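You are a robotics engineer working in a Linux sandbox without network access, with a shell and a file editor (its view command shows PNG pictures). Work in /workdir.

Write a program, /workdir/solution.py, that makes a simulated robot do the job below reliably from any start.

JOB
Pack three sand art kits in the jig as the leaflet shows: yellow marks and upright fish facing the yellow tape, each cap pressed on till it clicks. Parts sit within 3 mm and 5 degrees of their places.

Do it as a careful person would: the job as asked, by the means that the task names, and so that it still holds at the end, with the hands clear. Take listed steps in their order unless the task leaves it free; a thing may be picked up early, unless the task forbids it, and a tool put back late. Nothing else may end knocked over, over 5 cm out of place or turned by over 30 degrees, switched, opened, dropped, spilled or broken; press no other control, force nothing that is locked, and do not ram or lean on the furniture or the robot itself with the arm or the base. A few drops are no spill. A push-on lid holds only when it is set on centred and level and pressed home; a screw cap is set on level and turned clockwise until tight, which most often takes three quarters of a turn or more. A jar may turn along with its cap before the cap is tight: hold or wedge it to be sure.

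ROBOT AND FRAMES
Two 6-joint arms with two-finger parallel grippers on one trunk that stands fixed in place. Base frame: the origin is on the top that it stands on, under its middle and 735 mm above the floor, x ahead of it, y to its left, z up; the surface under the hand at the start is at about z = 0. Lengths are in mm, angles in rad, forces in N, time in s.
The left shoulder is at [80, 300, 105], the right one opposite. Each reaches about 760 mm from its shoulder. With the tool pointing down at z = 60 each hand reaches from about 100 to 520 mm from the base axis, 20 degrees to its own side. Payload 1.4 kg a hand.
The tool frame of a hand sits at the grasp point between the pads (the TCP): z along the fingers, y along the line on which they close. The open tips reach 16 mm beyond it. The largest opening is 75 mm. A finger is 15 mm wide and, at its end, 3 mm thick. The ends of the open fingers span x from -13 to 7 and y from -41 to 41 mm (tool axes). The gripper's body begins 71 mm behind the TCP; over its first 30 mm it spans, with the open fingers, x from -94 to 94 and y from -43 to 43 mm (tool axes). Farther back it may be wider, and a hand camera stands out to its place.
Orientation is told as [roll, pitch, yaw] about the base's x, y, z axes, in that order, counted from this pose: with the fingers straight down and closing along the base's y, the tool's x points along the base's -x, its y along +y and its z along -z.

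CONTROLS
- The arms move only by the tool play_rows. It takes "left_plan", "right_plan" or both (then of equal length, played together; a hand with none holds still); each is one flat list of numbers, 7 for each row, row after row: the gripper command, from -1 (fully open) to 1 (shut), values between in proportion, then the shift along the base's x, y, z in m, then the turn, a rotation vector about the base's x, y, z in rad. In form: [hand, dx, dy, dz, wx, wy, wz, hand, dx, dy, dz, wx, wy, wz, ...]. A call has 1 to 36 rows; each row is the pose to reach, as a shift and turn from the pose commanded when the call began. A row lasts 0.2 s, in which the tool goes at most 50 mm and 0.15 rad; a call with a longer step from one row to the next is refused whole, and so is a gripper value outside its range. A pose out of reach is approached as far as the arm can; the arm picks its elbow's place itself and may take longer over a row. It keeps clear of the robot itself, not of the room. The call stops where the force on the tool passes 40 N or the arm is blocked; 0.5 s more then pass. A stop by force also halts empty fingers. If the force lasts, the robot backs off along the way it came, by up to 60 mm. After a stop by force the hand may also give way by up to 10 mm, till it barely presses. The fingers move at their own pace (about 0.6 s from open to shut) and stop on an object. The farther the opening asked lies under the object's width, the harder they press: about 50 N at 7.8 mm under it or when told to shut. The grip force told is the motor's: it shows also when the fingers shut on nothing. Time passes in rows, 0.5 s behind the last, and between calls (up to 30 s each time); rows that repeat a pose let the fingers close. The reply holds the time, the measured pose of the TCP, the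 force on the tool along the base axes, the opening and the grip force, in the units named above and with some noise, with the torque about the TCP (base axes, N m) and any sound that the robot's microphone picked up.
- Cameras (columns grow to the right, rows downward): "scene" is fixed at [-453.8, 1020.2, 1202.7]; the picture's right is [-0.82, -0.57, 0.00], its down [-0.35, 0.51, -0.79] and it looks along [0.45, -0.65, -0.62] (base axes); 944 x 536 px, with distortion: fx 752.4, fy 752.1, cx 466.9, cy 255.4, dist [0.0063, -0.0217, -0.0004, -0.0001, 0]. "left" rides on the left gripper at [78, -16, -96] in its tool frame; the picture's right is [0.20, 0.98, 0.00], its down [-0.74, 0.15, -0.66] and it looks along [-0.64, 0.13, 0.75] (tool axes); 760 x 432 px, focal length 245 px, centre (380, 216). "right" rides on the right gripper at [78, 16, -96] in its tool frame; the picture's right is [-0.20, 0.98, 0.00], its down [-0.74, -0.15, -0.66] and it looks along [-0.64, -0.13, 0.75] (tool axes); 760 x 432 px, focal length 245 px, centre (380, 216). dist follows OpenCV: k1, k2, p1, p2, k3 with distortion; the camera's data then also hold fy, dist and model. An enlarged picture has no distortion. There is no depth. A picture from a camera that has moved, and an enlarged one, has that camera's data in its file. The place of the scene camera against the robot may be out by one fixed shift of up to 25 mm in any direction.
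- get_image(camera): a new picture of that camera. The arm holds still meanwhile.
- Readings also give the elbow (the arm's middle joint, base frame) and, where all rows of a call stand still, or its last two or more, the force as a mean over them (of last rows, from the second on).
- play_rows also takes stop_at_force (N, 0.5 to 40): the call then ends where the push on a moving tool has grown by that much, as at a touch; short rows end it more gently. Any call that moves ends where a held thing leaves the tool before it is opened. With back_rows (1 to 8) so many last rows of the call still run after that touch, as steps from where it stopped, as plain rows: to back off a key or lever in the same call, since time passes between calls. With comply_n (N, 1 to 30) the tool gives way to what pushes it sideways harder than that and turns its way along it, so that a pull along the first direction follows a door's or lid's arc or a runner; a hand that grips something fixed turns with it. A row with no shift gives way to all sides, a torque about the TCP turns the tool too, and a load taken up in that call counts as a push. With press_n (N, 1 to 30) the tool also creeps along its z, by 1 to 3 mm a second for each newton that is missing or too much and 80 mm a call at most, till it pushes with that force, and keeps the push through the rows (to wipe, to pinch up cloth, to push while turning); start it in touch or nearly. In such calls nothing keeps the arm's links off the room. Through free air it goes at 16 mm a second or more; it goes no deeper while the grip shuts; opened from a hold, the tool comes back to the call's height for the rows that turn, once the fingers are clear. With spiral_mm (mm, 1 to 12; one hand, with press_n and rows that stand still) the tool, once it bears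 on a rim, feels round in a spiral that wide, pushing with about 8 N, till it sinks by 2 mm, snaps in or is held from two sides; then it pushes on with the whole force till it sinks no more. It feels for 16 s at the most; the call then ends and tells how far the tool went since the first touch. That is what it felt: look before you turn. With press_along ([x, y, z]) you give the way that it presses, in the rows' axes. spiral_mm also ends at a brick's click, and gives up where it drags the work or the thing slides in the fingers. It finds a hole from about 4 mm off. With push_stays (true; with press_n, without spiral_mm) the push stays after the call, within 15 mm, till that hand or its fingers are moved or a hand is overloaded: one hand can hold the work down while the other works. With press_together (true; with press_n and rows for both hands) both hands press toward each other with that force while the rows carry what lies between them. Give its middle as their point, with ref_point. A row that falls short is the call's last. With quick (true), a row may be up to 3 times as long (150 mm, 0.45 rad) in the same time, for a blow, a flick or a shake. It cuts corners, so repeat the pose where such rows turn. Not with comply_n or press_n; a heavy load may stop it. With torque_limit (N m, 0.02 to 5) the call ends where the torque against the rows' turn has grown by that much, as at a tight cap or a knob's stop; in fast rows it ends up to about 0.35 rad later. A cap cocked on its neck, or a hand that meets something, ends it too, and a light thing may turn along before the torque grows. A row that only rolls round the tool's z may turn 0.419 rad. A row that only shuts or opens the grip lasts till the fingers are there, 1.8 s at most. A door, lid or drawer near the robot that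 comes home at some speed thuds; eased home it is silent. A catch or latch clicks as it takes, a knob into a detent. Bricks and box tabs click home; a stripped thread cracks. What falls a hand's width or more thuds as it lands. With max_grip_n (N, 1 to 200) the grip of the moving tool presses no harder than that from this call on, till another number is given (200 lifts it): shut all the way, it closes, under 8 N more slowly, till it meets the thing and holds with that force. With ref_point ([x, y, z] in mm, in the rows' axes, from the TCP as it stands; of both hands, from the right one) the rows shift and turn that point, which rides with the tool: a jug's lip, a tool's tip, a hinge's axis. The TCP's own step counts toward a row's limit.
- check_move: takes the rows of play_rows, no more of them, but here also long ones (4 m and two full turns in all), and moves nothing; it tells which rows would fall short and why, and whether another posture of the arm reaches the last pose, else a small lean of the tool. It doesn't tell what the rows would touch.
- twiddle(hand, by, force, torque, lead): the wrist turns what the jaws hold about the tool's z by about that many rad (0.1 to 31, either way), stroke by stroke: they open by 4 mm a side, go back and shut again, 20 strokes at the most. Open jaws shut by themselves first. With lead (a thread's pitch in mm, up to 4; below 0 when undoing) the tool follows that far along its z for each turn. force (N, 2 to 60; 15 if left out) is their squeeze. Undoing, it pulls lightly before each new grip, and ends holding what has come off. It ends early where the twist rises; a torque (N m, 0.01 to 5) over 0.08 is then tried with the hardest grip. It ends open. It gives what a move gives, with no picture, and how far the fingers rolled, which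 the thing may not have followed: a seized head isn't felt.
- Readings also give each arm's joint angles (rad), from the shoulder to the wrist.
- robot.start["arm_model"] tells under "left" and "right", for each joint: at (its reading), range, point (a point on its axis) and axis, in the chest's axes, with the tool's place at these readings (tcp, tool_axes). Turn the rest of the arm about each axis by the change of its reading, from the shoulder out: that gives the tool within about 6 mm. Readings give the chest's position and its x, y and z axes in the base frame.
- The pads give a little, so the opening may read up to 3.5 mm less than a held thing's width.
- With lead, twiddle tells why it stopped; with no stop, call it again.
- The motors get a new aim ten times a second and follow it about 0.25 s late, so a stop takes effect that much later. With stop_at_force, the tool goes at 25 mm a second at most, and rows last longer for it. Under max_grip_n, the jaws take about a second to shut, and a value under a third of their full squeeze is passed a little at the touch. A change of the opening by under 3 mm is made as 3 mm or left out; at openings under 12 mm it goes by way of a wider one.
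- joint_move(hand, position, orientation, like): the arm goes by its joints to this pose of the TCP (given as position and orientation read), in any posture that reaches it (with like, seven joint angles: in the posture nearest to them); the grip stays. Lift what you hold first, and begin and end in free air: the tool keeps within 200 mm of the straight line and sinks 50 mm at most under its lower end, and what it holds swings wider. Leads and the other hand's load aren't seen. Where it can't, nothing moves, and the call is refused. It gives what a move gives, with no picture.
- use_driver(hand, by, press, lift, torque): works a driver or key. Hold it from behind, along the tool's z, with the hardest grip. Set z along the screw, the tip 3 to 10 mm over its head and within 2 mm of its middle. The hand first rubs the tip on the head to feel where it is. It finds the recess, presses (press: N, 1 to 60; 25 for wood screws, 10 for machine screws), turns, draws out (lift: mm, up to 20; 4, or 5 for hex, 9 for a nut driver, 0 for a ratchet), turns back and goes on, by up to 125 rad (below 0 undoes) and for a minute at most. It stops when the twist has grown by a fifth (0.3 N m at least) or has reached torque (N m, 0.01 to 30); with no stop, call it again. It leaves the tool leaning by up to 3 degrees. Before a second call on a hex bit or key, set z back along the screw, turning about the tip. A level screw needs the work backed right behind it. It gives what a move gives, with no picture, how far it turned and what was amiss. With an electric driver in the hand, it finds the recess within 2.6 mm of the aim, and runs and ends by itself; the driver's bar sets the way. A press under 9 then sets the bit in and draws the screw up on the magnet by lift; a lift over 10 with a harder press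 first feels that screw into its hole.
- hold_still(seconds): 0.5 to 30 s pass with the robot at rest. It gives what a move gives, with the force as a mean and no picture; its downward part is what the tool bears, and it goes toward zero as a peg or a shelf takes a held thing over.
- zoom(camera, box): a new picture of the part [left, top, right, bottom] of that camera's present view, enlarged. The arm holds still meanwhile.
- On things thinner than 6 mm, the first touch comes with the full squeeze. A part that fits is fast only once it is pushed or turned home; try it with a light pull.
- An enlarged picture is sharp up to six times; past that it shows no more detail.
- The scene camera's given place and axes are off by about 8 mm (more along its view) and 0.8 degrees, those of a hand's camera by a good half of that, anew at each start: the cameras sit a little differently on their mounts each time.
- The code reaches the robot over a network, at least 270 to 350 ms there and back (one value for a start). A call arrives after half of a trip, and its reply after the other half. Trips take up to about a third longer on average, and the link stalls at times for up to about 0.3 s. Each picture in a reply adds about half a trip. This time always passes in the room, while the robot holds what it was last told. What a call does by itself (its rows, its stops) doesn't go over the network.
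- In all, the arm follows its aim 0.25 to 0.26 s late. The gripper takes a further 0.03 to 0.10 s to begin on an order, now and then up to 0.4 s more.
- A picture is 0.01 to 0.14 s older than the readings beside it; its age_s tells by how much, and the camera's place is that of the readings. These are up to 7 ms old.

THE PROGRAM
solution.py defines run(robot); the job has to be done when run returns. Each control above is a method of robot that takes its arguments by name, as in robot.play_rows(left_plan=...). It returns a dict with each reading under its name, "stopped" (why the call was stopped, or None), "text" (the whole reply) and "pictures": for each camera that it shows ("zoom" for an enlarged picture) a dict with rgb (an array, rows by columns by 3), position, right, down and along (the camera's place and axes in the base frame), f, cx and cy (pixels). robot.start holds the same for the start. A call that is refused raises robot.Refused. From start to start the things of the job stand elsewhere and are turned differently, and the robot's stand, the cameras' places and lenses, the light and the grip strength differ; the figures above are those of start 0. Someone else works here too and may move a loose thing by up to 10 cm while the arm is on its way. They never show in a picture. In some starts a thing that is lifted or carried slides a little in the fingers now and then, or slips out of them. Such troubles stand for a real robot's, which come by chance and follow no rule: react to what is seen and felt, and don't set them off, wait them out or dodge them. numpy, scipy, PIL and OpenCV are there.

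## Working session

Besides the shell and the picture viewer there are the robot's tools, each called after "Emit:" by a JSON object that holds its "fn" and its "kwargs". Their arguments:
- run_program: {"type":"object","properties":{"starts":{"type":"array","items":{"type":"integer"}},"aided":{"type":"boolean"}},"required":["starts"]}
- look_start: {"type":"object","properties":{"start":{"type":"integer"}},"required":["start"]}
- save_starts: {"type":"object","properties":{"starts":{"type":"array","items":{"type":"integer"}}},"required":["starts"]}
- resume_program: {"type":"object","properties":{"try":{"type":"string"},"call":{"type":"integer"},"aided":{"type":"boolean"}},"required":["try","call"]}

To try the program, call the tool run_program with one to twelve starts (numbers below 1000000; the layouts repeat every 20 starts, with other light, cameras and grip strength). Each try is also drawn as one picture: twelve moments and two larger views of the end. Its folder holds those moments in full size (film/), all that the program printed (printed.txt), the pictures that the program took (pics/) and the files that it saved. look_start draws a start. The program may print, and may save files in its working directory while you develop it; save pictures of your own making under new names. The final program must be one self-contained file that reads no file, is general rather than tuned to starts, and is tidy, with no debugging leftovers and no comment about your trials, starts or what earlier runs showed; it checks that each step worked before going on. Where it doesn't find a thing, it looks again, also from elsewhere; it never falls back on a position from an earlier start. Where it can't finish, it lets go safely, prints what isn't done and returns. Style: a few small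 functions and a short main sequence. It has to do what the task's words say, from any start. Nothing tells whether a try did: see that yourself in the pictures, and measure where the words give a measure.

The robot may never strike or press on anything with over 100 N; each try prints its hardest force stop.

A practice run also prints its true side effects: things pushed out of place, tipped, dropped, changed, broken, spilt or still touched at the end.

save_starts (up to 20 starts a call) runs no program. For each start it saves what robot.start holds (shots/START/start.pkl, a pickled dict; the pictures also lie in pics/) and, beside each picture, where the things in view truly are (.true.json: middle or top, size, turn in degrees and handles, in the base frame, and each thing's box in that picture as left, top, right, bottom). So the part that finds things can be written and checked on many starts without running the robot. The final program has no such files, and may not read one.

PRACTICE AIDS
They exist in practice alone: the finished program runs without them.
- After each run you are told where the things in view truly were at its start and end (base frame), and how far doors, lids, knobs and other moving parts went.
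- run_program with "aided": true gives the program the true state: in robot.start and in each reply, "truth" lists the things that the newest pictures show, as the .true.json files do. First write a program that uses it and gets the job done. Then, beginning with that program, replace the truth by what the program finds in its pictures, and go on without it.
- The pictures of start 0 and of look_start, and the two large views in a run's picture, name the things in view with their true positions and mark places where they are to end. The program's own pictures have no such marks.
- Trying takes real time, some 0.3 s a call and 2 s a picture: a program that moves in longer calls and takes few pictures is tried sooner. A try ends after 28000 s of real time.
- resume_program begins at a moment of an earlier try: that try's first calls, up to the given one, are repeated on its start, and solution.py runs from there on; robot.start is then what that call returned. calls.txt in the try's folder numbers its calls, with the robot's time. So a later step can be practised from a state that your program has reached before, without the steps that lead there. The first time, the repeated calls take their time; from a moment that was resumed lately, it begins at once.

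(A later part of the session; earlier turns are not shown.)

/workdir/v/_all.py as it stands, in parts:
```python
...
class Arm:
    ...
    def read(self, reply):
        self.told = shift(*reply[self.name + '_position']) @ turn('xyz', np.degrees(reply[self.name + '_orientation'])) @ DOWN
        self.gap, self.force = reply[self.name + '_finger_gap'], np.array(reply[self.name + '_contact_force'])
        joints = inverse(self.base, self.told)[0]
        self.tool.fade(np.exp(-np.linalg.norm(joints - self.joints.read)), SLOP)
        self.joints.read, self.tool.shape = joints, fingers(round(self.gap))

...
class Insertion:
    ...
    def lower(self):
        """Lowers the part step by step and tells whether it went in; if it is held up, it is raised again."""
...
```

```bash
cd /workdir && cat src/j_survey.py src/k_act.py devtail.py
```

```text
# ---------------------------------------------------------------- finding the things

TABLE_AREA = (130, 460, -560, 620)
RACK_SLOTS = ((BOARD, -50, (0.8, 1, 0.3), (1.5, 0.3, 0.8)), (STRIP, 33, (1, 1, 0.3), (2.5, 1.5, 3)), (STICK, 85, (1, 1, 0.3), (3, 3, 0)))
CAP_RESTS = [shift(z=9), shift(z=21) @ turn('x', 90)]


def near(thing, reach):
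    return ((thing.last if thing.lost() else thing.world())[:2, 3:] + (-reach, reach)).ravel()


def confirm(cell, thing, rests, reach):
    """Looks from close by where a thing is believed to be, and tells whether it is within reach of that."""
    view = cell.overview(thing.world()[:2, 3])
    if thing.depth:
        view = view.camera.picture(apply(thing.world(), thing.shape.marks * 3))
    return cell.find(view, thing, rests, near(thing, reach), True)


def locate(cell, things, rests, area):
    """Searches an area for lost things, by the scene camera and then by the hands from one place after
    another.  What is glimpsed must also show in a second view from close by."""
    x0, x1, y0, y1 = area
    for attempt in range(10):
        if attempt:
            view = cell.overview(((x0 + x1) / 2, y0 + (y1 - y0) * (0.1 + 0.8 * ((attempt * 0.618 + 0.1) % 1))))
        else:
            view = cell.scene.picture(np.array(list(itertools.product((x0, x1), (y0, y1), (0, 100)))))
        for thing in [thing for thing in things if thing.lost() and cell.find(view, thing, rests, area, False)]:
            if not confirm(cell, thing, rests, 80):
                thing.lose()
        if not any(thing.lost() for thing in things):
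            return
    raise Setback('something of the job is not to be seen')


def survey(cell):
    """Finds the jig, the rack, the tray and the caps, and learns from them how far the arms are out."""
    jig, rack, tray = [cell.add(shape) for shape in (JIG, RACK, TRAY)]
    for y in ROWS:
        cell.add(CASE, tray, shift(58, y, 11), spread(HERE, (0.8, 0.8, 0.3), (0.5, 0.3, 0.8)), 14)
        for shape, x, mm, degrees in RACK_SLOTS:
            cell.add(shape, rack, shift(x, y, 12), spread(HERE, mm, degrees), 21.5)
    for arm in cell.arms:
        arm.follow(np.linspace(arm.posture() - (0, 0.35, 0, 0, 0, 0), REST, 20))
    locate(cell, [jig, rack, tray], [HERE], TABLE_AREA)
    marks = np.concatenate([apply(thing.world(), thing.shape.marks) for thing in (rack, tray)])
    cell.keep_out = surroundings(marks[:, 1].min(), marks[:, 1].max(), apply(rack.world(), RACK.marks)[:, 0].max())
    for arm in cell.arms[::-1]:
        for thing in sorted((jig, rack, tray), key=lambda thing: -arm.side * thing.world()[1, 3])[:2] * 2:
            cell.overview(thing.world()[:2, 3], arm)
    locate(cell, [cell.add(CAP, depth=10) for _ in POCKETS], CAP_RESTS, near(tray, 160))


def take_stock(cell, kind):
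    """Looks anew for whatever may have been moved or dropped."""
    for arm in cell.arms:
        arm.park()
    loose = [part for part in cell.all(kind.shape) if not part.parent]
    for thing in cell.all(JIG, RACK, TRAY) + loose:
        rests, area = CAP_RESTS if thing in loose else [HERE], near(thing, 250)
        if thing.lost() or not confirm(cell, thing, rests, 130):
            thing.lose()
            locate(cell, [thing], rests, area)


# ---------------------------------------------------------------- handling parts

POKES = ((0, 0), (0, 0), (1.5, 0), (-1.5, 0), (0, 1), (0, -1), (3, 0), (-3, 0))


def corners(thing, low=-np.inf, high=np.inf):
    """The corners of a thing, or of its slice between two heights."""
    bounds = np.vstack([thing.shape.bounds[:2], thing.shape.bounds[2].clip(low, high)])
    return apply(thing.world(), np.array(list(itertools.product(*bounds))))


def slip(part):
    """How a held part may have slid and swung between the pads."""
    return spread(inv(part.local), (5, 0.1, 7), (0.2, 7, 0.2))


def watch(cell, watcher, holder, point):
    """Brings the free hand's camera to where it sees a held part side on, and finds how that sits in the fingers."""
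    across, part = holder.tool.world()[:3, 1], holder.hold.part
    watcher.aim_at(point, 240, [0.8 * side * across + 0.6 * UP for side in (-1, 1)])
    cell.observe(cell.look(watcher), holder.tool)
    cell.track(watcher.camera.picture(corners(part)), part, slip(part))


def take(cell, arm, kind, part, grasp, spin):
    """Closes the fingers on a part, guided by the hand's camera."""
    def goal(back):
        return part.world() @ spin @ kind.pose[grasp] @ shift(z=-back)

    width, back = kind.width[grasp], kind.standoff[grasp]
    arm.set_gap(kind.gap[grasp])
    arm.reach(goal(back + 25), goal(back + 12), goal(back))
    view = cell.look(arm)
    if part.parent and not cell.observe(view, part.parent) and part.parent.shape in (RACK, TRAY):
        raise Setback(f'the holder of a {kind.name} is not where it was')
    for step in (back, 10):
        view = arm.camera.picture(corners(part))
        seen = cell.observe(view, part, 0.2) if part.parent else cell.track(view, part, level_doubt(part.world(), 6, 6, 2, 2))
        if not seen and not any(other.hold for other in cell.arms):
            raise Setback(f'a {kind.name} is not where it was')
        arm.slide(goal(step))
    cell.observe(arm.camera.picture(corners(part)), part)
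    arm.slide(goal(4))
    arm.slide(goal(0))
    arm.set_gap(0, kind.force)
    if not max(width - 4.5, 0.5) < arm.gap < width + 3:
        arm.set_gap(kind.gap[grasp])
        arm.slide(goal(back))
        raise Setback(f'the fingers missed a {kind.name}')
    off = untwist(inv(arm.tool.world()) @ goal(0)) * (1, 0, 1, 0, 1, 0)
    part.put(arm.tool, twist(off) @ inv(kind.pose[grasp]), spread(kind.pose[grasp], (0.8, 0.3, 0.8), (0.6, 0.8, 0.6)))
    part.seat, arm.hold = None, Hold(part, grasp, arm.gap)


def let_go(arm, kind, way):
    """Opens the fingers and draws them back by a step in the tool's frame."""
    grasp, arm.hold = arm.hold.grasp, None
    arm.set_gap(kind.gap[grasp])
    arm.slide(arm.tool.world() @ way)


def lifted(cell, arm, holder, point):
    """Whether a rack or tray has come up at this point of it, along with a part that is stuck there."""
    cell.probe.put(None, holder.world(), level_doubt(holder.world(), 4, 2, 8, 5))
    view = arm.camera.picture()
    if cell.measure(view, holder).merit > 0.6:
        return False
    found = cell.measure(view, holder, cell.probe)
    return found.merit < 0.25 or (found.pose @ inv(holder.world()) @ point)[2] > point[2] + 7


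def pick_up(cell, arm, kind, part, grasp, spin):
    """Takes a part and draws it straight up; if it is stuck in its holder, it is put down again."""
    holder, local, foot = part.parent, part.local, part.world()[:, 3]
    take(cell, arm, kind, part, grasp, spin)
    start = arm.tool.world()
    for rise in np.arange(4, part.depth + 3, 7):
        arm.slide(shift(z=rise) @ start, pace=4)
    arm.slide(shift(z=part.depth + HOVER) @ start, pace=8)
    if holder:
        holder.loosen(level_doubt(holder.world(), 1.5, 0.7))
        if lifted(cell, arm, holder, foot):
            arm.slide(start, pace=5)
            part.put(holder, local, spread(HERE, 1, 2))
            let_go(arm, kind, shift(z=-kind.standoff[grasp]))
            raise Setback(f'a {kind.name} was stuck in its holder')
    if arm.solve(shift(z=part.depth + HOVER + 15) @ start)[1] > 0.03:
        arm.slide(shift(z=part.depth + HOVER + 15) @ start)


def hand_over(cell, giver, taker, kind, grasp):
    part, held, _ = giver.hold
    pose, ease = meeting(giver, taker, inv(part.local), kind.pose[grasp], kind.standoff[[held, grasp]] + 25, cell.obstacles())
    if ease < 0.03:
        kind.shares[held, grasp] /= 2
        raise Setback('the hands have no place to meet')
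    taker.park()
    giver.reach(pose @ inv(part.local))
    watch(cell, taker, giver, corners(part).mean(0))
    take(cell, taker, kind, part, grasp, HERE)
    let_go(giver, kind, shift(z=-kind.standoff[held] - 20))


class Insertion:
    """Puts the part that an arm holds into a seat, while the other hand's camera watches."""

    def __init__(self, cell, arm, watcher, kind, seat, spin):
        self.cell, self.arm, self.watcher, self.kind, self.seat, self.spin = cell, arm, watcher, kind, seat, spin
        self.part, self.grasp, self.offset = arm.hold.part, arm.hold.grasp, HERE
        self.deepest = kind.sink(seat.depth)[self.grasp]
        for self.tilt in np.linspace(0, kind.tilt, 4):
            if arm.solve(self.goal(-HOVER - 8))[1] > 0.08:
                break

    def goal(self, sink):
        pose = self.seat.parent.world() @ self.seat.local @ self.spin @ self.offset
        return entry(self.arm, pose, self.seat.depth, sink, self.tilt) @ inv(self.part.local)

    def approach(self):
        self.arm.reach(self.goal(-HOVER - 25), self.goal(-HOVER - 12), self.goal(-HOVER))
        if not self.cell.observe(self.cell.look(self.arm), self.seat.parent, 0.25):
            raise Setback(f'the place for a {self.kind.name} is not where it was')
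        watch(self.cell, self.watcher, self.arm, corners(self.part, high=0).mean(0))
        self.line_up(-HOVER)

    def line_up(self, sink):
        """Holds the part over the seat and finds with both cameras how the two lie to each other."""
        self.arm.slide(self.goal(sink), pace=8)
        self.seat.parent.loosen(level_doubt(self.seat.parent.world(), 0.2, 0.1))
        foot = corners(self.part, high=50)
        for arm in (self.watcher, self.arm):
            view = arm.camera.picture(np.vstack([foot, foot - UP * 40]))
            self.cell.observe(view, self.seat.parent)
            self.cell.track(view, self.part, slip(self.part)) if arm is self.watcher else self.cell.observe(view, self.part)

    def lower(self):
        """Lowers the part step by step and tells whether it went in; if it is held up, it is raised again."""
        self.arm.lead = np.zeros(3)
        sinks = [sink for sink in (-4, 0, 9, 19, 31, 45) if sink < self.deepest - 4] + [self.deepest]
        for step, sink in enumerate(sinks):
            self.arm.slide(self.goal(sink), pace=4)
            lag = ((self.arm.tool.world() - self.goal(sink)) @ self.part.local)[:3, 3]
            say('      lag', sink, self.goal(sink)[:3, :3].T @ lag, lag[2:], 'lead', self.arm.lead)
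            if lag[2] > 6.5:
                self.arm.push(UP * 3 - self.arm.lead, 4)
                self.arm.slide(*[self.goal(above) for above in sinks[step::-1] if above <= max(sink - lag[2] - 5, -4)], pace=6)
                return False
        return True

    def click(self, since):
        """Pushes down ever harder, and tells whether a snap was heard."""
        def snapped():
            return any('snap' in sound for sound in self.arm.heard[since:])

        while not snapped() and self.arm.force[2] < 31 and self.arm.lead[2] > -120:
            self.arm.push(-UP * (10 if self.arm.force[2] < 20 else 5), 3)
        return snapped()

    def run(self):
        self.approach()
        across, since = self.kind.pose[self.grasp][:3, 1], len(self.arm.heard)
        for along, aside in POKES:
            say('      poke', along, aside, 'tilt', self.tilt)
            self.offset = shift(*along * np.cross(across, UP) + aside * across)
            self.line_up(-8)
            if self.lower():
                home = self.kind is not CAPS or self.click(since)
                self.arm.push(-self.arm.lead, int(np.linalg.norm(self.arm.lead) / 10) + 1)
                if home:
                    return self.release()
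                break
        self.arm.slide(self.goal(-HOVER), pace=6)
        raise Setback(f'a {self.kind.name} would not go home')

    def release(self):
        part, seat = self.part, self.seat
        part.put(seat.parent, seat.local @ self.spin, spread(HERE, (0.6, 0.6, 0.4), (1, 0.4, 0.6)))
        part.seat, part.depth = seat, seat.depth
        up = shift(*self.arm.tool.world()[2, :3] * 10)
        let_go(self.arm, self.kind, up if seat.depth > 50 else shift(z=-self.kind.standoff[self.grasp]))
        self.cell.track(self.watcher.camera.picture(corners(part)), part, spread(HERE, (1, 1, 20), (2, 2, 1)))


# ---------------------------------------------------------------- the job

def plan(cell, kind, seats):
    """The part to be packed next, its seat, the route there, and how the part is to be turned at both ends."""
    def tables(thing, pose, depth, tilt, but):
        obstacles = cell.obstacles(but=but)
        scores, spins = np.array([ease(arm, kind, pose, depth, obstacles, tilt) for arm in cell.arms]).transpose(1, 0, 2)
        for failed, index, grasp in cell.failures:
            if failed is thing:
                scores[index, grasp] /= 2
        return scores, spins.astype(int)

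    holders = [arm for arm in cell.arms if arm.hold]
    if holders:
        parts, taking = [holders[0].hold.part], np.zeros((1, 2, 2, len(kind.pose)), int)
        taking[0, 0, cell.arms.index(holders[0]), holders[0].hold.grasp] = 1
    else:
        parts = [part for part in cell.all(kind.shape) if not part.seat]
        taking = [tables(part, part.world(), part.depth, 0, part) for part in parts]
    leaving = [tables(seat, seat.parent.world() @ seat.local, seat.depth, kind.tilt, None) for seat in seats]
    routes = [[best_route(kind, start[0], end[0]) for end in leaving] for start in taking]
    costs = np.minimum([[cost for cost, _ in row] for row in routes], 99)
    p, s = min(zip(*linear_sum_assignment(costs)), key=lambda pair: costs[pair])
    if costs[p, s] == 99:
        raise Setback(f'no {kind.name} can be brought to its place')
    route = routes[p][s][1]
    return parts[p], seats[s], route, kind.turns[[taking[p][1][route[0]], leaving[s][1][route[-1]]]]


def advance(cell, kind, seats):
    """Takes the next step with a part: picks it up, hands it over or puts it in."""
    part, seat, route, spins = plan(cell, kind, seats)
    (index, grasp), holds = route[0], any(arm.hold for arm in cell.arms)
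    arm, other = cell.arms[index], cell.arms[1 - index]
    try:
        if holds and len(route) > 1:
            hand_over(cell, arm, other, kind, route[1][1])
        elif holds:
            other.park()
            Insertion(cell, arm, other, kind, seat, spins[1]).run()
        else:
            other.park()
            pick_up(cell, arm, kind, part, grasp, spins[0])
    except Setback:
        cell.failures.append((seat if holds else part, *route[-1 if holds else 0]))
        raise


def pack(cell, kind, seats):
    setbacks, upset = 0, False
    while seats := [seat for seat in seats if not any(thing.seat is seat for thing in cell.things)]:
        try:
            if upset:
                take_stock(cell, kind)
            upset = False
            advance(cell, kind, seats)
        except Setback:
            setbacks, upset = setbacks + 1, True
            if setbacks > 3:
                raise


def run(robot):
    cell = Cell(robot)
    survey(cell)
    pack(cell, CASES, [Seat(cell.all(JIG)[0], shift(x, 0, 10.5), 29.5) for x in POCKETS])
    for kind, place, depth in ((BOARDS, (0, 5.6, 2), 106), (STRIPS, (-22, -2.73, 2), 106), (STICKS, (28.05, -2.71, 2), 106),
                               (CAPS, (0, 0, 93.6), 14.4)):
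        pack(cell, kind, [Seat(case, shift(*place), depth) for case in cell.all(CASE)])
    for arm in cell.arms:
        arm.park()


# ---- development only
import pickle, time, traceback, sys
np.set_printoptions(precision=2,suppress=True,linewidth=200)
LOG=[];NAMES={id(v):k for k,v in list(globals().items()) if isinstance(v,Shape)}
def nm(s): return NAMES.get(id(s),'fingers')
def gapof(s): return None if id(s) in NAMES else round(2*float(s.quads[8,0,1]))
def ref(s): return nm(s) if id(s) in NAMES else gapof(s)
STATE={'n':0,'out':open('log.txt','w'),'cell':None}
def say(*a): print(*a,file=STATE['out'],flush=True)
class Rec:
    def __init__(s,robot): s.r=robot;s.start=robot.start;s.Refused=robot.Refused
    def __getattr__(s,k):
        def call(**a):
            r=getattr(s.r,k)(**a);STATE['n']+=1;STATE['last']=r
            for p in r.get('pictures',{}).values(): p['n']=STATE['n']
            if 'truth' in r: LOG.append(('truth',STATE['n'],r['truth']))
            if k=='play_rows':
                h='left' if 'left_plan' in a else 'right';pl=np.reshape(a[h+'_plan'],(-1,7))
                LOG.append(('play',STATE['n'],h,pl,{x:y for x,y in a.items() if 'plan' not in x},{x[len(h)+1:]:y for x,y in r.items() if x.startswith(h)},r['stopped']))
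                o={x:y for x,y in a.items() if 'plan' not in x}
                extra={x:y for x,y in r.items() if not x.startswith(('left','right','chest','arm_model')) and x not in('text','pictures','truth','time') and y is not None}
                say(f"#{STATE['n']} t={r['time']:.0f} {h} rows={len(pl)} d={pl[-1,1:4]*1000} p={np.array(r[h+'_position'])} f={np.array(r[h+'_contact_force'])} gap={r[h+'_finger_gap']}",o or '',extra or '')
                if r['stopped'] or 'press_n' in o or 'ound' in r['text'] or 'heard' in r['text']: say('   TEXT',' | '.join(l for l in r['text'].split('\n') if not l.startswith(('left','right','chest','time')))[:600])
            else: say(f"#{STATE['n']} {k}",a)
            return r
        return call
_vi=View.__init__
def _vinit(s,p,c=None):
    _vi(s,p,c);s.n=p.get('n',0);s.told=s.pose.copy()
View.__init__=_vinit
_fit=fit
def fit(view,shape,riders,guess,others,doubt,tries):
    views=[view];f=_fit(view,shape,riders,guess,others,doubt,tries)
    LOG.append(('fit',STATE['n'],[(v.n,v.pose.copy(),v.told[:3,3],v.f,v.centre) for v in views],ref(shape),[(ref(s),p) for s,p in riders],guess,[(ref(s),p.astype(np.float32)) for s,p in others],doubt,tuple(f)))
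    d=untwist(inv(guess)@f.pose);d[3:]=np.degrees(d[3:]);sd=np.sqrt((doubt**2).sum(1));sd[3:]=np.degrees(sd[3:])
    if not STATE.get('quiet'): say(f'    fit[{len(LOG)-1}] {nm(shape)} merit {f.merit:.2f} n {f.count} sh {f.share:.2f} step {d} sd {sd}')
    return f
_find=Cell.find
def _f(s,view,thing,*a):
    STATE['quiet']=1;k=len(LOG);r=_find(s,view,thing,*a);STATE['quiet']=0
    m=sorted([(round(float(l[-1][0]*l[-1][2]**.5),2),i+k) for i,l in enumerate(LOG[k:]) if l[0]=='fit'])[::-1][:4]
    say('    find',view.camera.name,nm(thing.shape),r,m,thing.world()[:3,3],round(yaw_of(thing.world()),1),thing.world()[2,:3]);return r
Cell.find=_f
def _wrap(name):
    f=globals()[name]
    def g(*a,**k):
        say('>>',name,*[getattr(x,'name',None) or (nm(x.shape)+str(x.world()[:3,3].round()) if isinstance(x,Thing) else x if isinstance(x,(int,np.integer)) else '') for x in a]);return f(*a,**k)
    globals()[name]=g
for _n in ('survey','locate','take','put','hand_over','take_stock'):
    if _n in globals(): _wrap(_n)
_ia=Insertion.approach
def _a(s): say('>> put',s.arm.name,s.kind.name,s.grasp);_ia(s)
Insertion.approach=_a
_ci=Cell.__init__
def _c(s,r): STATE['cell']=s;_ci(s,r)
Cell.__init__=_c
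_si=Setback.__init__
def _s(s,*a): STATE.setdefault('sb',[]).append(f"#{STATE['n']} {str(a[0])[:70]}");say('!! SETBACK',*a);_si(s,*a)
Setback.__init__=_s
_run=run
def run(robot):
    t0=time.process_time()
    try: _run(Rec(robot))
    except Exception: print(traceback.format_exc().split('\n')[-2][:150]);traceback.print_exc(file=STATE['out'])
    c=STATE['cell']
    for t in c.things: say('END',nm(t.shape),apply(t.world(),t.shape.bounds.mean(1)[None])[0],round(yaw_of(t.world()),1),bool(t.seat))
    for a in c.arms: say('ARM',a.name,np.degrees(a.joints.error),a.joints.origin()-a.base,a.camera.local[:3,3])
    print('cpu %.0f calls %d'%(time.process_time()-t0,STATE['n']),STATE.get('sb',''))
    pickle.dump(LOG,open('log.pkl','wb'))
_tr=Arm.travel
def _t(s,goal):
    try: _tr(s,goal)
    except Setback as e:
        if 'free way' in str(e): say('   ends',s.posture(),goal,s.cell.obstacles(s).clearance(s,np.array([s.posture(),goal]),s.balls()),s.cell.obstacles(s).clearance(s,np.linspace(s.posture(),goal,15),s.balls()))
        raise
Arm.travel=_t
```

```bash
cd /workdir && cat mock.py mockall.sh build.sh ed.py lg.py pk.py rep.py pic.py tr.py; ls; ls runs | tail -5
```

```text
"""kinematic mock with oracle vision: checks the logic only"""
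import sys,os,glob,json,pickle,time
os.makedirs('/workdir/v/mock',exist_ok=True);sys.path.insert(0,'/workdir')
from kin import layout
os.chdir('/workdir/v/mock')
def play(i):
    G={};src=''.join(open(f).read() for f in sorted(glob.glob('/workdir/src/[a-z]_*.py')))+open('/workdir/devtail.py').read().replace("'log.txt'",f"'log{i}.txt'")
    open('all.py','w').write(src);exec(compile(src,'all.py','exec'),G);globals().update({k:v for k,v in G.items() if k not in('run','time','sys')})
    L=layout(i);J=shift(*L['jig'][0]['centre'][:2])@turn('z',L['jig'][0]['yaw'])
    R=shift(L['strip'][1]['centre'][0],L['strip'][1]['centre'][1]+33)@turn('z',-90)
    c=L['case'][1];T=shift(*c['centre'][:2])@turn('z',c['yaw'])@shift(-58)
    caps=[shift(*c['centre'])@turn('z',c['yaw'])@turn('x',c['tilt'])@shift(z=-24) for c in L['cap']]
    true={id(JIG):[J],id(RACK):[R],id(TRAY):[T],id(CAP):caps}
    class Robot:
        Refused=RuntimeError
        def __init__(s):
            s.start=pickle.load(open(f'/workdir/shots/{i}/start.pkl','rb'));s.st={k:v for k,v in s.start.items() if k!='pictures'};s.worst=99;s.pics=0
        def play_rows(s,left_plan=None,right_plan=None,**o):
            h='left' if left_plan else 'right';P=np.reshape(left_plan or right_plan,(-1,7));assert len(P)<=36
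            arm=STATE['cell'].arms[h=='right'];Rs=Rotation.from_rotvec(np.vstack([[0,0,0],P[:,4:]]))
            assert (Rs[1:]*Rs[:-1].inv()).magnitude().max()<.15 and np.linalg.norm(np.diff(np.vstack([[0,0,0],P[:,1:4]]),axis=0),axis=1).max()<.05
            Ts=np.tile(arm.told,(len(P),1,1));Ts[:,:3,3]+=P[:,1:4]*1000;Ts[:,:3,:3]=Rs[1:].as_matrix()@arm.told[:3,:3]
            q,sl=inverse(arm.base,Ts);m=np.minimum(np.minimum(q-LOWER,UPPER-q).min(1),sl).min()
            if m<0: say('   MOCK limit',m);print('limit',round(m,3),end=' ')
            s.st[h+'_position']=Ts[-1,:3,3];s.st[h+'_orientation']=Rotation.from_matrix((Ts[-1]@DOWN)[:3,:3]).as_euler('xyz')
            gap=(1-P[-1,0])*37.5
            if gap<1:
                f=sys._getframe()
                while f and f.f_code.co_name!='take': f=f.f_back
                gap=f.f_locals['width']-1 if f and f.f_locals['arm'] is arm else s.st[h+'_finger_gap']
            s.st[h+'_finger_gap']=gap;s.st['time']+=.2*len(P)+.85
            return dict(s.st,heard='snap' if sys._getframe(4).f_code.co_name=='click' else None)
        def get_image(s,camera): s.pics+=1;return {'pictures':{camera:dict(s.start['pictures'][camera])}}
        def zoom(s,camera,box): s.pics+=1;assert min(box)>=0 and camera=='scene' or box[2]<=760 and box[3]<=432;return {'pictures':{'zoom':dict(s.start['pictures'][camera])}}
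    def ofit(views,shape,riders,guess,others,doubt,tries):
        return Fit(.8,200,1,guess,np.diag([4]*3+[1e4]*3),np.zeros(6))
    def ofind(s,view,thing,rests,area,least):
        if not hasattr(thing,'mock'): thing.mock=true[id(thing.shape)].pop(0)
        thing.put(None,thing.mock,spread(HERE,1,.1));return True
    if not os.environ.get('REAL'): G['fit']=ofit;Cell.find=ofind
    r=Robot();print(i,end=': ');G['run'](r)
    t=open(f'log{i}.txt').read();print('   t=%.0f pics %d handovers %d setbacks'%(r.st['time'],r.pics,t.count('>> hand_over')),[l[11:] for l in t.split('\n') if l.startswith('!!')],'done',sum(bool(x.seat) for x in STATE['cell'].things),flush=True)
for i in map(int,sys.argv[1:]): play(i)
export OMP_NUM_THREADS=1 OPENBLAS_NUM_THREADS=1; cd /workdir; (python mock.py 0 1 2 3 4 5 6 7 8 9 > v/mock1.txt 2>&1 & python mock.py 10 11 12 13 14 15 16 17 18 19 > v/mock2.txt 2>&1; wait); cat v/mock1.txt v/mock2.txt | grep -v "^  File\|^    \|^cpu\|^Setback" | sed 's/Traceback.*/TB/' | paste -sd' ' | sed 's/ \([0-9]*:\)/\n\1/g; s/  */ /g' | cut -c1-200
#!/bin/bash
cd /workdir; if [ "$1" = final ]; then cat src/[a-z]_*.py > solution.py; else cat src/[a-z]_*.py devtail.py > solution.py; fi; python -m py_compile solution.py && wc -l solution.py
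def sub(f,a,b,n=1):
    s=open('/workdir/src/'+f).read();assert s.count(a)>=1,(f,a);open('/workdir/src/'+f,'w').write(s.replace(a,b) if n==0 else s.replace(a,b,n))
import sys,glob,re
d=glob.glob(f'/workdir/runs/{sys.argv[1]}*')[0];L=open(d+'/log.txt').read().split('\n')
if len(sys.argv)==2:
    n='';out=''
    for l in L:
        if l.startswith('#'): n=l.split()[0]
        if l.startswith(('>>','!!','   TEXT','Trace')): out+=f'{n} {" ".join(l.split()[1:])[:110]} | ' if l[0]!='!' else f'{n} !!{l[10:130]} | '
    print(out)
else:
    a,b=int(sys.argv[2]),int(sys.argv[3]);n=0
    for l in L:
        if l.startswith('#'): n=int(l.split()[0][1:])
        if a<=n<=b:
            l=re.sub(r' +',' ',l).replace('[ ','[').replace(' ]',']')
            l=re.sub(r'(\.\d)\d+',r'\1',l) if not 'merit' in l else re.sub(r'(\.\d)\d+(?=[ \]])',r'\1',l.split(' step ')[1]).join([l.split(' step ')[0]+' ',''])
            l=re.sub(r" t=\d+|{'camera.*|left |right ",'',l)
            print(l[:230])
import sys,glob,re
for d in sorted(sum([glob.glob(f'/workdir/runs/{a}*') for a in sys.argv[1:]],[])):
    L=open(d+'/log.txt').read().split('\n');n='';print('==',d[14:],end=' ');out=[]
    for l in L:
        if l.startswith('#'): n=l.split()[0]
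        if l.startswith('>> put'): out.append([n+l.split()[3],[]])
        if l.startswith('      poke'): out[-1][1].append([])
        if l.startswith('      lag'): out[-1][1][-1].append(round(float(re.findall(r'\[(.*?)\]',l)[1])))
    print(len(out),'puts;',*[f'{a}{b}' for a,b in out if len(b)!=1 or max(b[0],default=9)>4])
"""replay of logged fits: python rep.py RUN idx idx ... -> v/a.png"""
from dev import *
import sys
def shp(r): return globals().get(r,LINK) if isinstance(r,str) else fingers(r)
class Run:
    def __init__(s,name):
        s.dir=glob.glob(f'/workdir/runs/{name}*')[0] if not os.path.isdir(name) else name;s.log=pickle.load(open(s.dir+'/log.pkl','rb'))
        calls=[int(l.split()[0][1:]) for l in open(s.dir+'/log.txt') if l.startswith('#') and l.split()[1] in('get_image','zoom')]
        files=sorted([f for f in glob.glob(s.dir+'/pics/*.png') if not os.path.basename(f).startswith('000')],key=lambda f:int(os.path.basename(f).split('_')[0]))
        s.pic=dict(zip(calls,files))
    def get(s,k):
        _,n,vs,shape,riders,guess,others,doubt,f=s.log[k];views=[]
        for vn,pose,*_ in vs:
            v=load(s.pic[vn]);v.pose=pose;views.append(v)
        return views,shp(shape),[(shp(a),b) for a,b in riders],guess,[(shp(a),b.astype(float)) for a,b in others],doubt,Fit(*(f if len(f)==6 else f[:2]+(1,)+f[2:]))
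    def show(s,k,guess=False,pose=None,z=1):
        views,shape,riders,g,others,doubt,f=s.get(k);W=shape.carrying(riders)
        im=draw(views[0],[(W,f.pose if pose is None else pose)],others,k=z)
        if guess:
            m=outline(views[0],W,g,others,1,300)[0]
            for p in (views[0].pixels(apply(inv(views[0].pose)@g,m))+.5)*z-.5: cv2.circle(im,tuple((p*16).astype(int)),10,(255,0,255),-1,cv2.LINE_AA,4)
        cv2.putText(im,f'{k} #{s.log[k][1]} {s.log[k][3]} {f.merit:.2f}',(5,20),0,.6,(255,0,0),2);return im
if __name__=='__main__':
    r=Run(sys.argv[1]);ks=[a for a in sys.argv[2:]]
    ims=[r.show(int(k.rstrip('g')),k.endswith('g')) for k in ks]
    save(ims,'v/a.png',min(len(ims),2 if len(ims)<=4 else 3),1.0 if len(ims)<=4 else .85)
from rep import *
r=Run(sys.argv[1]);ims=[]
for n in sys.argv[2:]:
    im=np.array(Image.open(r.pic[int(n)]).convert('RGB'));im=cv2.resize(im,(760,432),interpolation=cv2.INTER_AREA)
    cv2.putText(im,'#'+n,(5,20),0,.6,(255,0,0),2);ims.append(im)
save(ims,'v/a.png',min(len(ims),2 if len(ims)<=4 else 3),1.0 if len(ims)<=4 else .8)
"""truth of things at calls: python tr.py RUN pattern call..."""
import sys,glob,pickle,numpy as np
d=glob.glob(f'/workdir/runs/{sys.argv[1]}*')[0];L=pickle.load(open(d+'/log.pkl','rb'))
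T={l[1]:l[2] for l in L if l[0]=='truth'}
for n in sys.argv[3:]:
    print('#'+n,end=' ')
    for t in T.get(int(n),[]):
        if any(p in t['name'] for p in sys.argv[2].split(',')): print('|',{k:v for k,v in t.items() if k in('name','centre','yaw','tilt')}.values().__repr__()[12:-1],end=' ')
    print()
__pycache__
an1.py
build.sh
d1.py
d2.py
d3.py
d4.py
dev.py
devtail.py
dry.py
e1.py
ed.py
exp2.py
exp3.py
exp4.py
exp5.py
exp_base.py
f1.py
f2.py
f3.py
g1.py
g10.py
g11.py
g2.py
g3.py
g4.py
g5.py
g6.py
g7.py
g8.py
g9.py
gd.py
gd2.py
h1.py
h2.py
h3.py
h4.py
jt.py
k1.py
kin.py
lg.py
m1.py
m2.py
m3.py
m4.py
m5.py
mock.py
mockall.sh
p1.py
p2.py
p3.py
pic.py
pics
pk.py
rep.py
runs
sheet.py
shots
sl.py
solution.py
src
src_017
src_old
start0
t1.py
t2.py
tr.py
v
017_start3
017_start4
017_start5
017_start6
017_start8
```

View /workdir/start0/pics/000_scene.png

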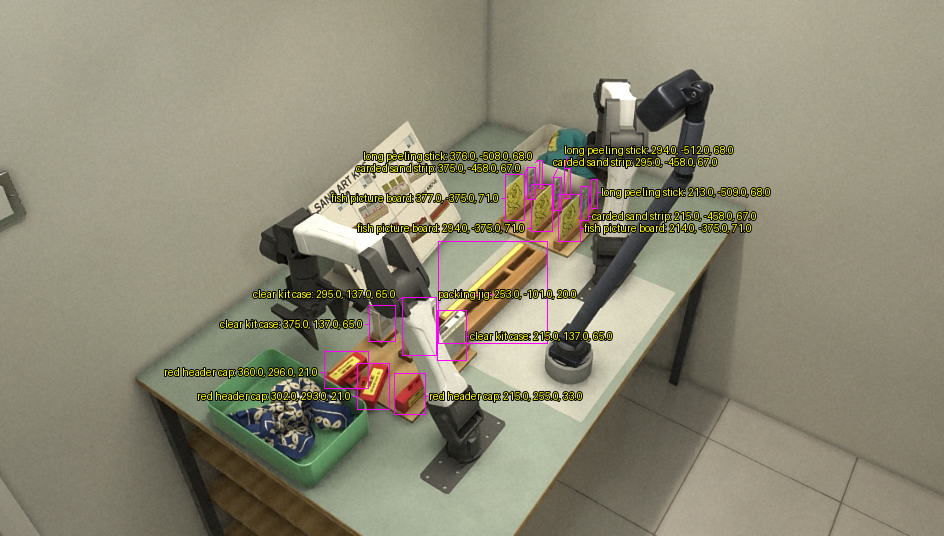

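```bash
cd /workdir && python - <<'E'
import glob,re,pickle
for d in sorted(glob.glob('runs/017_start[125]')):
    L=open(d+'/log.txt').read().split('\n');on=False;print('==',d)
    for l in L:
        if l.startswith('>> put'):
            on='cap' in l
            if on: print(l)
        elif l.startswith('>>'): on=False
        if on and (l.startswith('      lag') or (l.startswith('#') and 'rows=3 ' in l) or 'snap' in l and l[0]=='#'):
            l=re.sub(r' +',' ',l);l=re.sub(r'(\.\d)\d+',r'\1',l)
            if l.startswith(' lag'):
                if l.split()[1] in('9','14.4'): print('  ',l)
            else: print('  ',l.split()[0],l[l.index('p=['):][:110])
E
```

```text
== runs/017_start1
>> put left cap 47
   #637 p=[199. 41.8 135.8] f=[ 0.8 0. -0.3] gap=23.6 
    lag 9 [0.3 0.4 1.2] [-1.2] lead [0.3 0.4 0.2]
    lag 14.4 [-0.4 0.6 -1.4] [1.4] lead [-0.3 0.6 -1.2]
   #639 p=[197.9 42.5 132.3] f=[ 0.4 -1.8 8.3] gap=23.6 
   #640 p=[197.2 42.5 130.8] f=[ 0.1 0.1 12. ] gap=23.6 {'heard': 'snap'}
>> put right cap 21
   #698 p=[255.7 136. 141.9] f=[-1.8 -4.5 -2.6] gap=23.6 
    lag 9 [-1.4 0.5 -3.8] [4.1] lead [ 0.7 -0.0 -4.6]
   #699 p=[258. 136.2 135. ] f=[-2.7 -5.6 -0.8] gap=23.6 
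    lag 14.4 [-1.1 -1.3 -1.9] [2.2] lead [-0.5 0.4 -6.8]
   #700 p=[257.2 136.5 134.5] f=[0.9 1.5 6.7] gap=23.6 
   #701 p=[257. 136.3 134.3] f=[-0.5 -0.4 9.1] gap=23.6 
   #702 p=[257.1 136.7 133.2] f=[-1. -1.3 9.8] gap=23.6 
   #703 p=[257.5 137.8 131.4] f=[-1.4 -2.9 14.2] gap=23.6 
   #704 p=[257.4 138.1 130.6] f=[-1.5 -3.7 16.4] gap=23.6 
   #705 p=[257.4 138.4 128.9] f=[-2. -4.9 17.8] gap=23.6 {'heard': 'snap'}
   #708 p=[250. 123.2 167.9] f=[-2. -4.3 -2.1] gap=37.7 
>> put left cap 7
   #781 p=[302.5 220. 134.4] f=[ 0.7 -0.6 -0.1] gap=23.6 
    lag 9 [0.2 0.6 0.7 ] [-0.7] lead [ 0.8 -0.1 0.4]
    lag 14.4 [-0.4 0.5 -1.6] [1.7] lead [ 1.5 -0.3 -1.2]
   #783 p=[301.8 220.5 130.6] f=[-0.3 -0.7 9. ] gap=23.6 
   #784 p=[300.1 221.1 129.2] f=[-0.4 0. 16.5] gap=23.6 {'heard': 'snap'}
   #787 p=[296.4 215.2 156.2] f=[-1. 2.2 -1.9] gap=37.7 
== runs/017_start2
>> put left cap 33
   #730 p=[291. 53.5 137.7] f=[ 0.5 -0.1 1. ] gap=23.8 
    lag 9 [-0.4 -0.0 0.4] [-0.2] lead [ 0.4 -1.4 -0.2]
    lag 14.4 [-0.6 0.2 -1.5] [1.6] lead [ 0.1 -1.8 -1.8]
   #732 p=[290.6 54.3 133.2] f=[-0.2 -0.8 8.2] gap=23.8 
   #733 p=[290. 55.2 131.8] f=[ 0.4 0.7 11.9] gap=23.8 {'heard': 'snap'}
>> put left cap 33
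   #760 p=[399.7 72.5 163.2] f=[-3.8 2.1 -2.2] gap=23.8 
   #768 p=[399.5 71.2 135.3] f=[ 2.6 -1.8 1.1] gap=23.8 
    lag 9 [0.5 0.2 2.7] [-2.7] lead [0.1 0.7 0.2]
    lag 14.4 [-0.1 -0.5 -1.1] [1.1] lead [ 0.1 1.2 -0.8]
   #770 p=[399. 71.3 133.3] f=[ 1.7 -0.8 5.4] gap=23.8 
   #771 p=[398.6 71.8 132.4] f=[ 1.9 -1.6 9.6] gap=23.8 
   #772 p=[398.4 71.1 131.7] f=[ 2.2 -0.1 12.2] gap=23.8 
   #773 p=[398.7 71.8 130. ] f=[ 0.2 0.8 16.3] gap=23.8 {'heard': 'snap'}
>> put right cap 94
   #819 p=[182.3 34.4 164.9] f=[0.5 0.9 0. ] gap=23.5 
   #827 p=[186. 34.7 141.1] f=[ 0.2 -0.1 0.6] gap=23.5 
    lag 9 [ 1.1 -0.2 -1.4] [1.7] lead [-1.3 1.7 -3.2]
    lag 14.4 [ 1.3 -1.0 -0.9] [1.2] lead [-2.1 0.5 -4.4]
   #829 p=[185.9 33.5 134.4] f=[-1.2 0.9 7.5] gap=23.5 
   #830 p=[185.6 33.4 134. ] f=[-1.8 -0.2 10.2] gap=23.8 
   #831 p=[185.8 32.8 132.1] f=[-3.3 -2.8 13.8] gap=23.8 {'heard': 'snap'}
== runs/017_start5
>> put left cap 5
   #530 p=[270.3 207.8 165.6] f=[ 0.5 -0.1 0.4] gap=23.7 
   #538 p=[273.3 207.3 138.2] f=[-0.3 0.1 1. ] gap=23.7 
    lag 9 [0.9 0.3 0.3] [-0.3] lead [-1.3 -1.7 -0.6]
    lag 14.4 [ 0.7 -0.6 -2.2] [2.2] lead [-0.5 -2.5 -2.8]
   #540 p=[271.6 206.7 133.9] f=[-0.9 -0.5 10.4] gap=23.7 
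   #541 p=[272.4 207. 133.3] f=[-0.5 -1.2 17.8] gap=23.7 
   #542 p=[272.7 208.2 132.4] f=[-1.8 -2.9 24.6] gap=23.7 
   #543 p=[271.6 208.8 129.7] f=[-2. -2.4 25.2] gap=23.7 
   #544 p=[271.8 208.7 129.1] f=[-2.6 -3.3 29.3] gap=23.7 
   #545 p=[272.1 209.1 128.9] f=[-4.2 -4.1 32.7] gap=23.7 
>> put left cap 5
   #574 p=[271. 98.9 163.8] f=[-0.1 -1.3 1.6] gap=23.7 
   #582 p=[273.6 97.7 141.7] f=[-0.2 0. 1. ] gap=23.7 
    lag 9 [-0.3 0.3 -3.2] [3.2] lead [ 0.1 -0.2 -3.4]
   #583 p=[272.7 97.2 135.9] f=[-1.5 0.9 3. ] gap=23.7 
    lag 14.4 [-0.4 -1.1 -2.6] [2.6] lead [ 1.2 -0.2 -5.7]
   #584 p=[272. 97.1 135.2] f=[-0.9 -0.8 9.8] gap=23.7 
   #585 p=[271.7 97.6 134.9] f=[ 0.1 -1.2 16.2] gap=23.7 
   #586 p=[271.9 97.7 134.5] f=[-1.4 -1.4 21.4] gap=23.7 
   #587 p=[271.7 97.4 134.2] f=[-2.3 -1. 23.3] gap=23.7 
   #588 p=[271.1 98.1 131.7] f=[-2.9 -0.9 25.8] gap=23.7 
   #589 p=[271.1 97.8 129.2] f=[-3.4 -0.9 28.3] gap=23.7 
   #590 p=[271.2 97.1 128.2] f=[-4.3 -0.9 30.7] gap=24.1 
   #591 p=[271.4 96.7 127.8] f=[-4.7 0.1 32.9] gap=23.7 
   #592 p=[271.5 94.5 134.9] f=[-1.4 1.8 0.8] gap=23.7 {'heard': 'snap'}
>> put left cap 5
   #618 p=[280.6 255.6 168.8] f=[ 2.6 -1.1 9.8] gap=23.7 
   #624 p=[279.8 255. 158.3] f=[ 4.3 -6.8 19.3] gap=23.7 
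   #636 p=[280.9 262.1 160.5] f=[ 3.1 0.5 17.6] gap=23.7 
   #642 p=[279.1 261.3 157.2] f=[ 2.9 3.3 31.8] gap=23.7 
>> put left cap 5
   #690 p=[282.2 201. 164.7] f=[3. 0.8 1.6] gap=23.7 {'stops so far': '1, the hardest at 40 N'}
   #693 p=[280.4 201.5 161.5] f=[ 5.2 -0.8 9. ] gap=23.7 {'stops so far': '1, the hardest at 40 N'}
   #699 p=[278.3 203.1 156.3] f=[ 5.4 -2.8 26.3] gap=23.7 {'stops so far': '1, the hardest at 40 N'}
```

```bash
cd /workdir && cat > pr.py <<'E'
"""post-release fits"""
import glob,re,sys
for d in sorted(sum([glob.glob(f'/workdir/runs/{a}*') for a in sys.argv[1:]],[])):
    L=open(d+'/log.txt').read().split('\n');out=[];kind=None;rel=False
    for l in L:
        if l.startswith('>>') or l.startswith('!!'): kind=l.split()[3] if l.startswith('>> put') else None;rel=False
        if kind and 'max_grip_n' in l and not rel: rel=True;out.append([kind])
        if kind and rel and l.startswith('    fit') and l.split()[1].lower()==kind:
            st=re.findall(r'\[(.*?)\]',l)[1].split();out[-1].append(f'{l.split()[3][1:]}/{float(st[2]):.0f}')
    print(d[14:],' '.join(o[0][:3]+':'+','.join(o[1:]) for o in out))
E
python pr.py 017; python - <<'E'
import glob
for d in sorted(glob.glob('/workdir/runs/0*')):
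    try: L=open(d+'/log.txt').read().split('\n')
    except: continue
    for i,l in enumerate(L):
        if 'slipped' in l or 'thud' in l: print(d[14:],l[:200])
E
```

```text
017_start0 cas:.00/0,.00/0 cas:.72/0
017_start1 cas:.55/0,.56/-8 cas:.80/0 cas:.73/1 boa:.84/1 boa:.87/0 boa:.84/1 str:.77/0 str:.00/0,.00/0 str:.00/0,.00/0 sti:.00/-0,.00/-0 sti:.00/-0,.00/-3 sti:.56/-0,.54/-0 cap:.86/0 cap:.32/3,.77/3 cap:.91/0
017_start2 cas:.60/-0,.58/-0 cas:.55/-0,.56/-0 cas:.64/-0,.64/-0 boa:.00/0,.00/0 boa:.85/0 boa:.85/1 str:.79/0 str:.81/0 str:.41/0,.07/-1 sti:.00/0,.00/0 sti:.79/0 sti:.64/-0,.68/0 cap:.94/0 cap:.95/-0 cap:.93/-1
017_start3 cas:.75/0 cas:.63/0,.65/0 cas:.00/0,.00/0 boa:.84/1 boa:.77/0 boa:.84/1 str:.42/-0,.43/-3 str:.83/1 str:.79/0 sti:.75/0 sti:.82/0 sti:.80/0 cap:.86/-0
017_start4 cas:.00/0,.00/0 cas:.80/0 cas:.00/0,.00/0 boa:.44/1,.10/-4 boa:.50/0,.56/9 boa:.83/1 str:.00/-0,0.00/-4 str:.00/0,.00/3 str:.00/-1,.00/-1 sti:.00/-0,.00/-2 sti:.00/-0,.00/-1 sti:.78/0 cap:.00/-0,.00/-0 cap:.91/-0 cap:.87/1
017_start5 cas:.71/-0 cas:.82/-0 cas:.78/0 boa:.80/1 boa:.81/1 boa:.83/1 str:.78/1 str:.82/0 str:.82/2 sti:.80/-0 sti:.00/0,.00/0 sti:.72/-0
017_start6 cas:.78/1 cas:.00/0,.00/0 cas:.83/0 boa:.87/2 boa:.84/0 boa:.80/0 str:.77/-0 str:.65/0,.67/-1 str:.82/1 sti:.71/0 sti:.72/0 sti:.66/0,.67/-0 cap:.90/-0 cap:.88/0 cap:.86/1
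017_start8 cas:.92/0 cas:.75/0 cas:.78/-0 boa:.66/0,.90/-14 boa:.58/0,.00/-51 boa:.82/1 str:.40/0,.00/-30 str:.00/0,.39/8
013_start5 #558 t=909 right rows=18 d=[ -87.06  325.69 -431.56] p=[329.9   5.5 234.4] f=[-0.8  1.1  0.5] gap=0.7  {'stopped': 'stopped in row 16 (right hand): the held thing left the tool; the commanded pose is 
013_start5    TEXT heard: thud | stopped in row 16 (right hand): the held thing left the tool; the commanded pose is now the measured one
013_start5 !! SETBACK a part slipped out of the fingers
017_start3 !! SETBACK a part slipped out of the fingers
```

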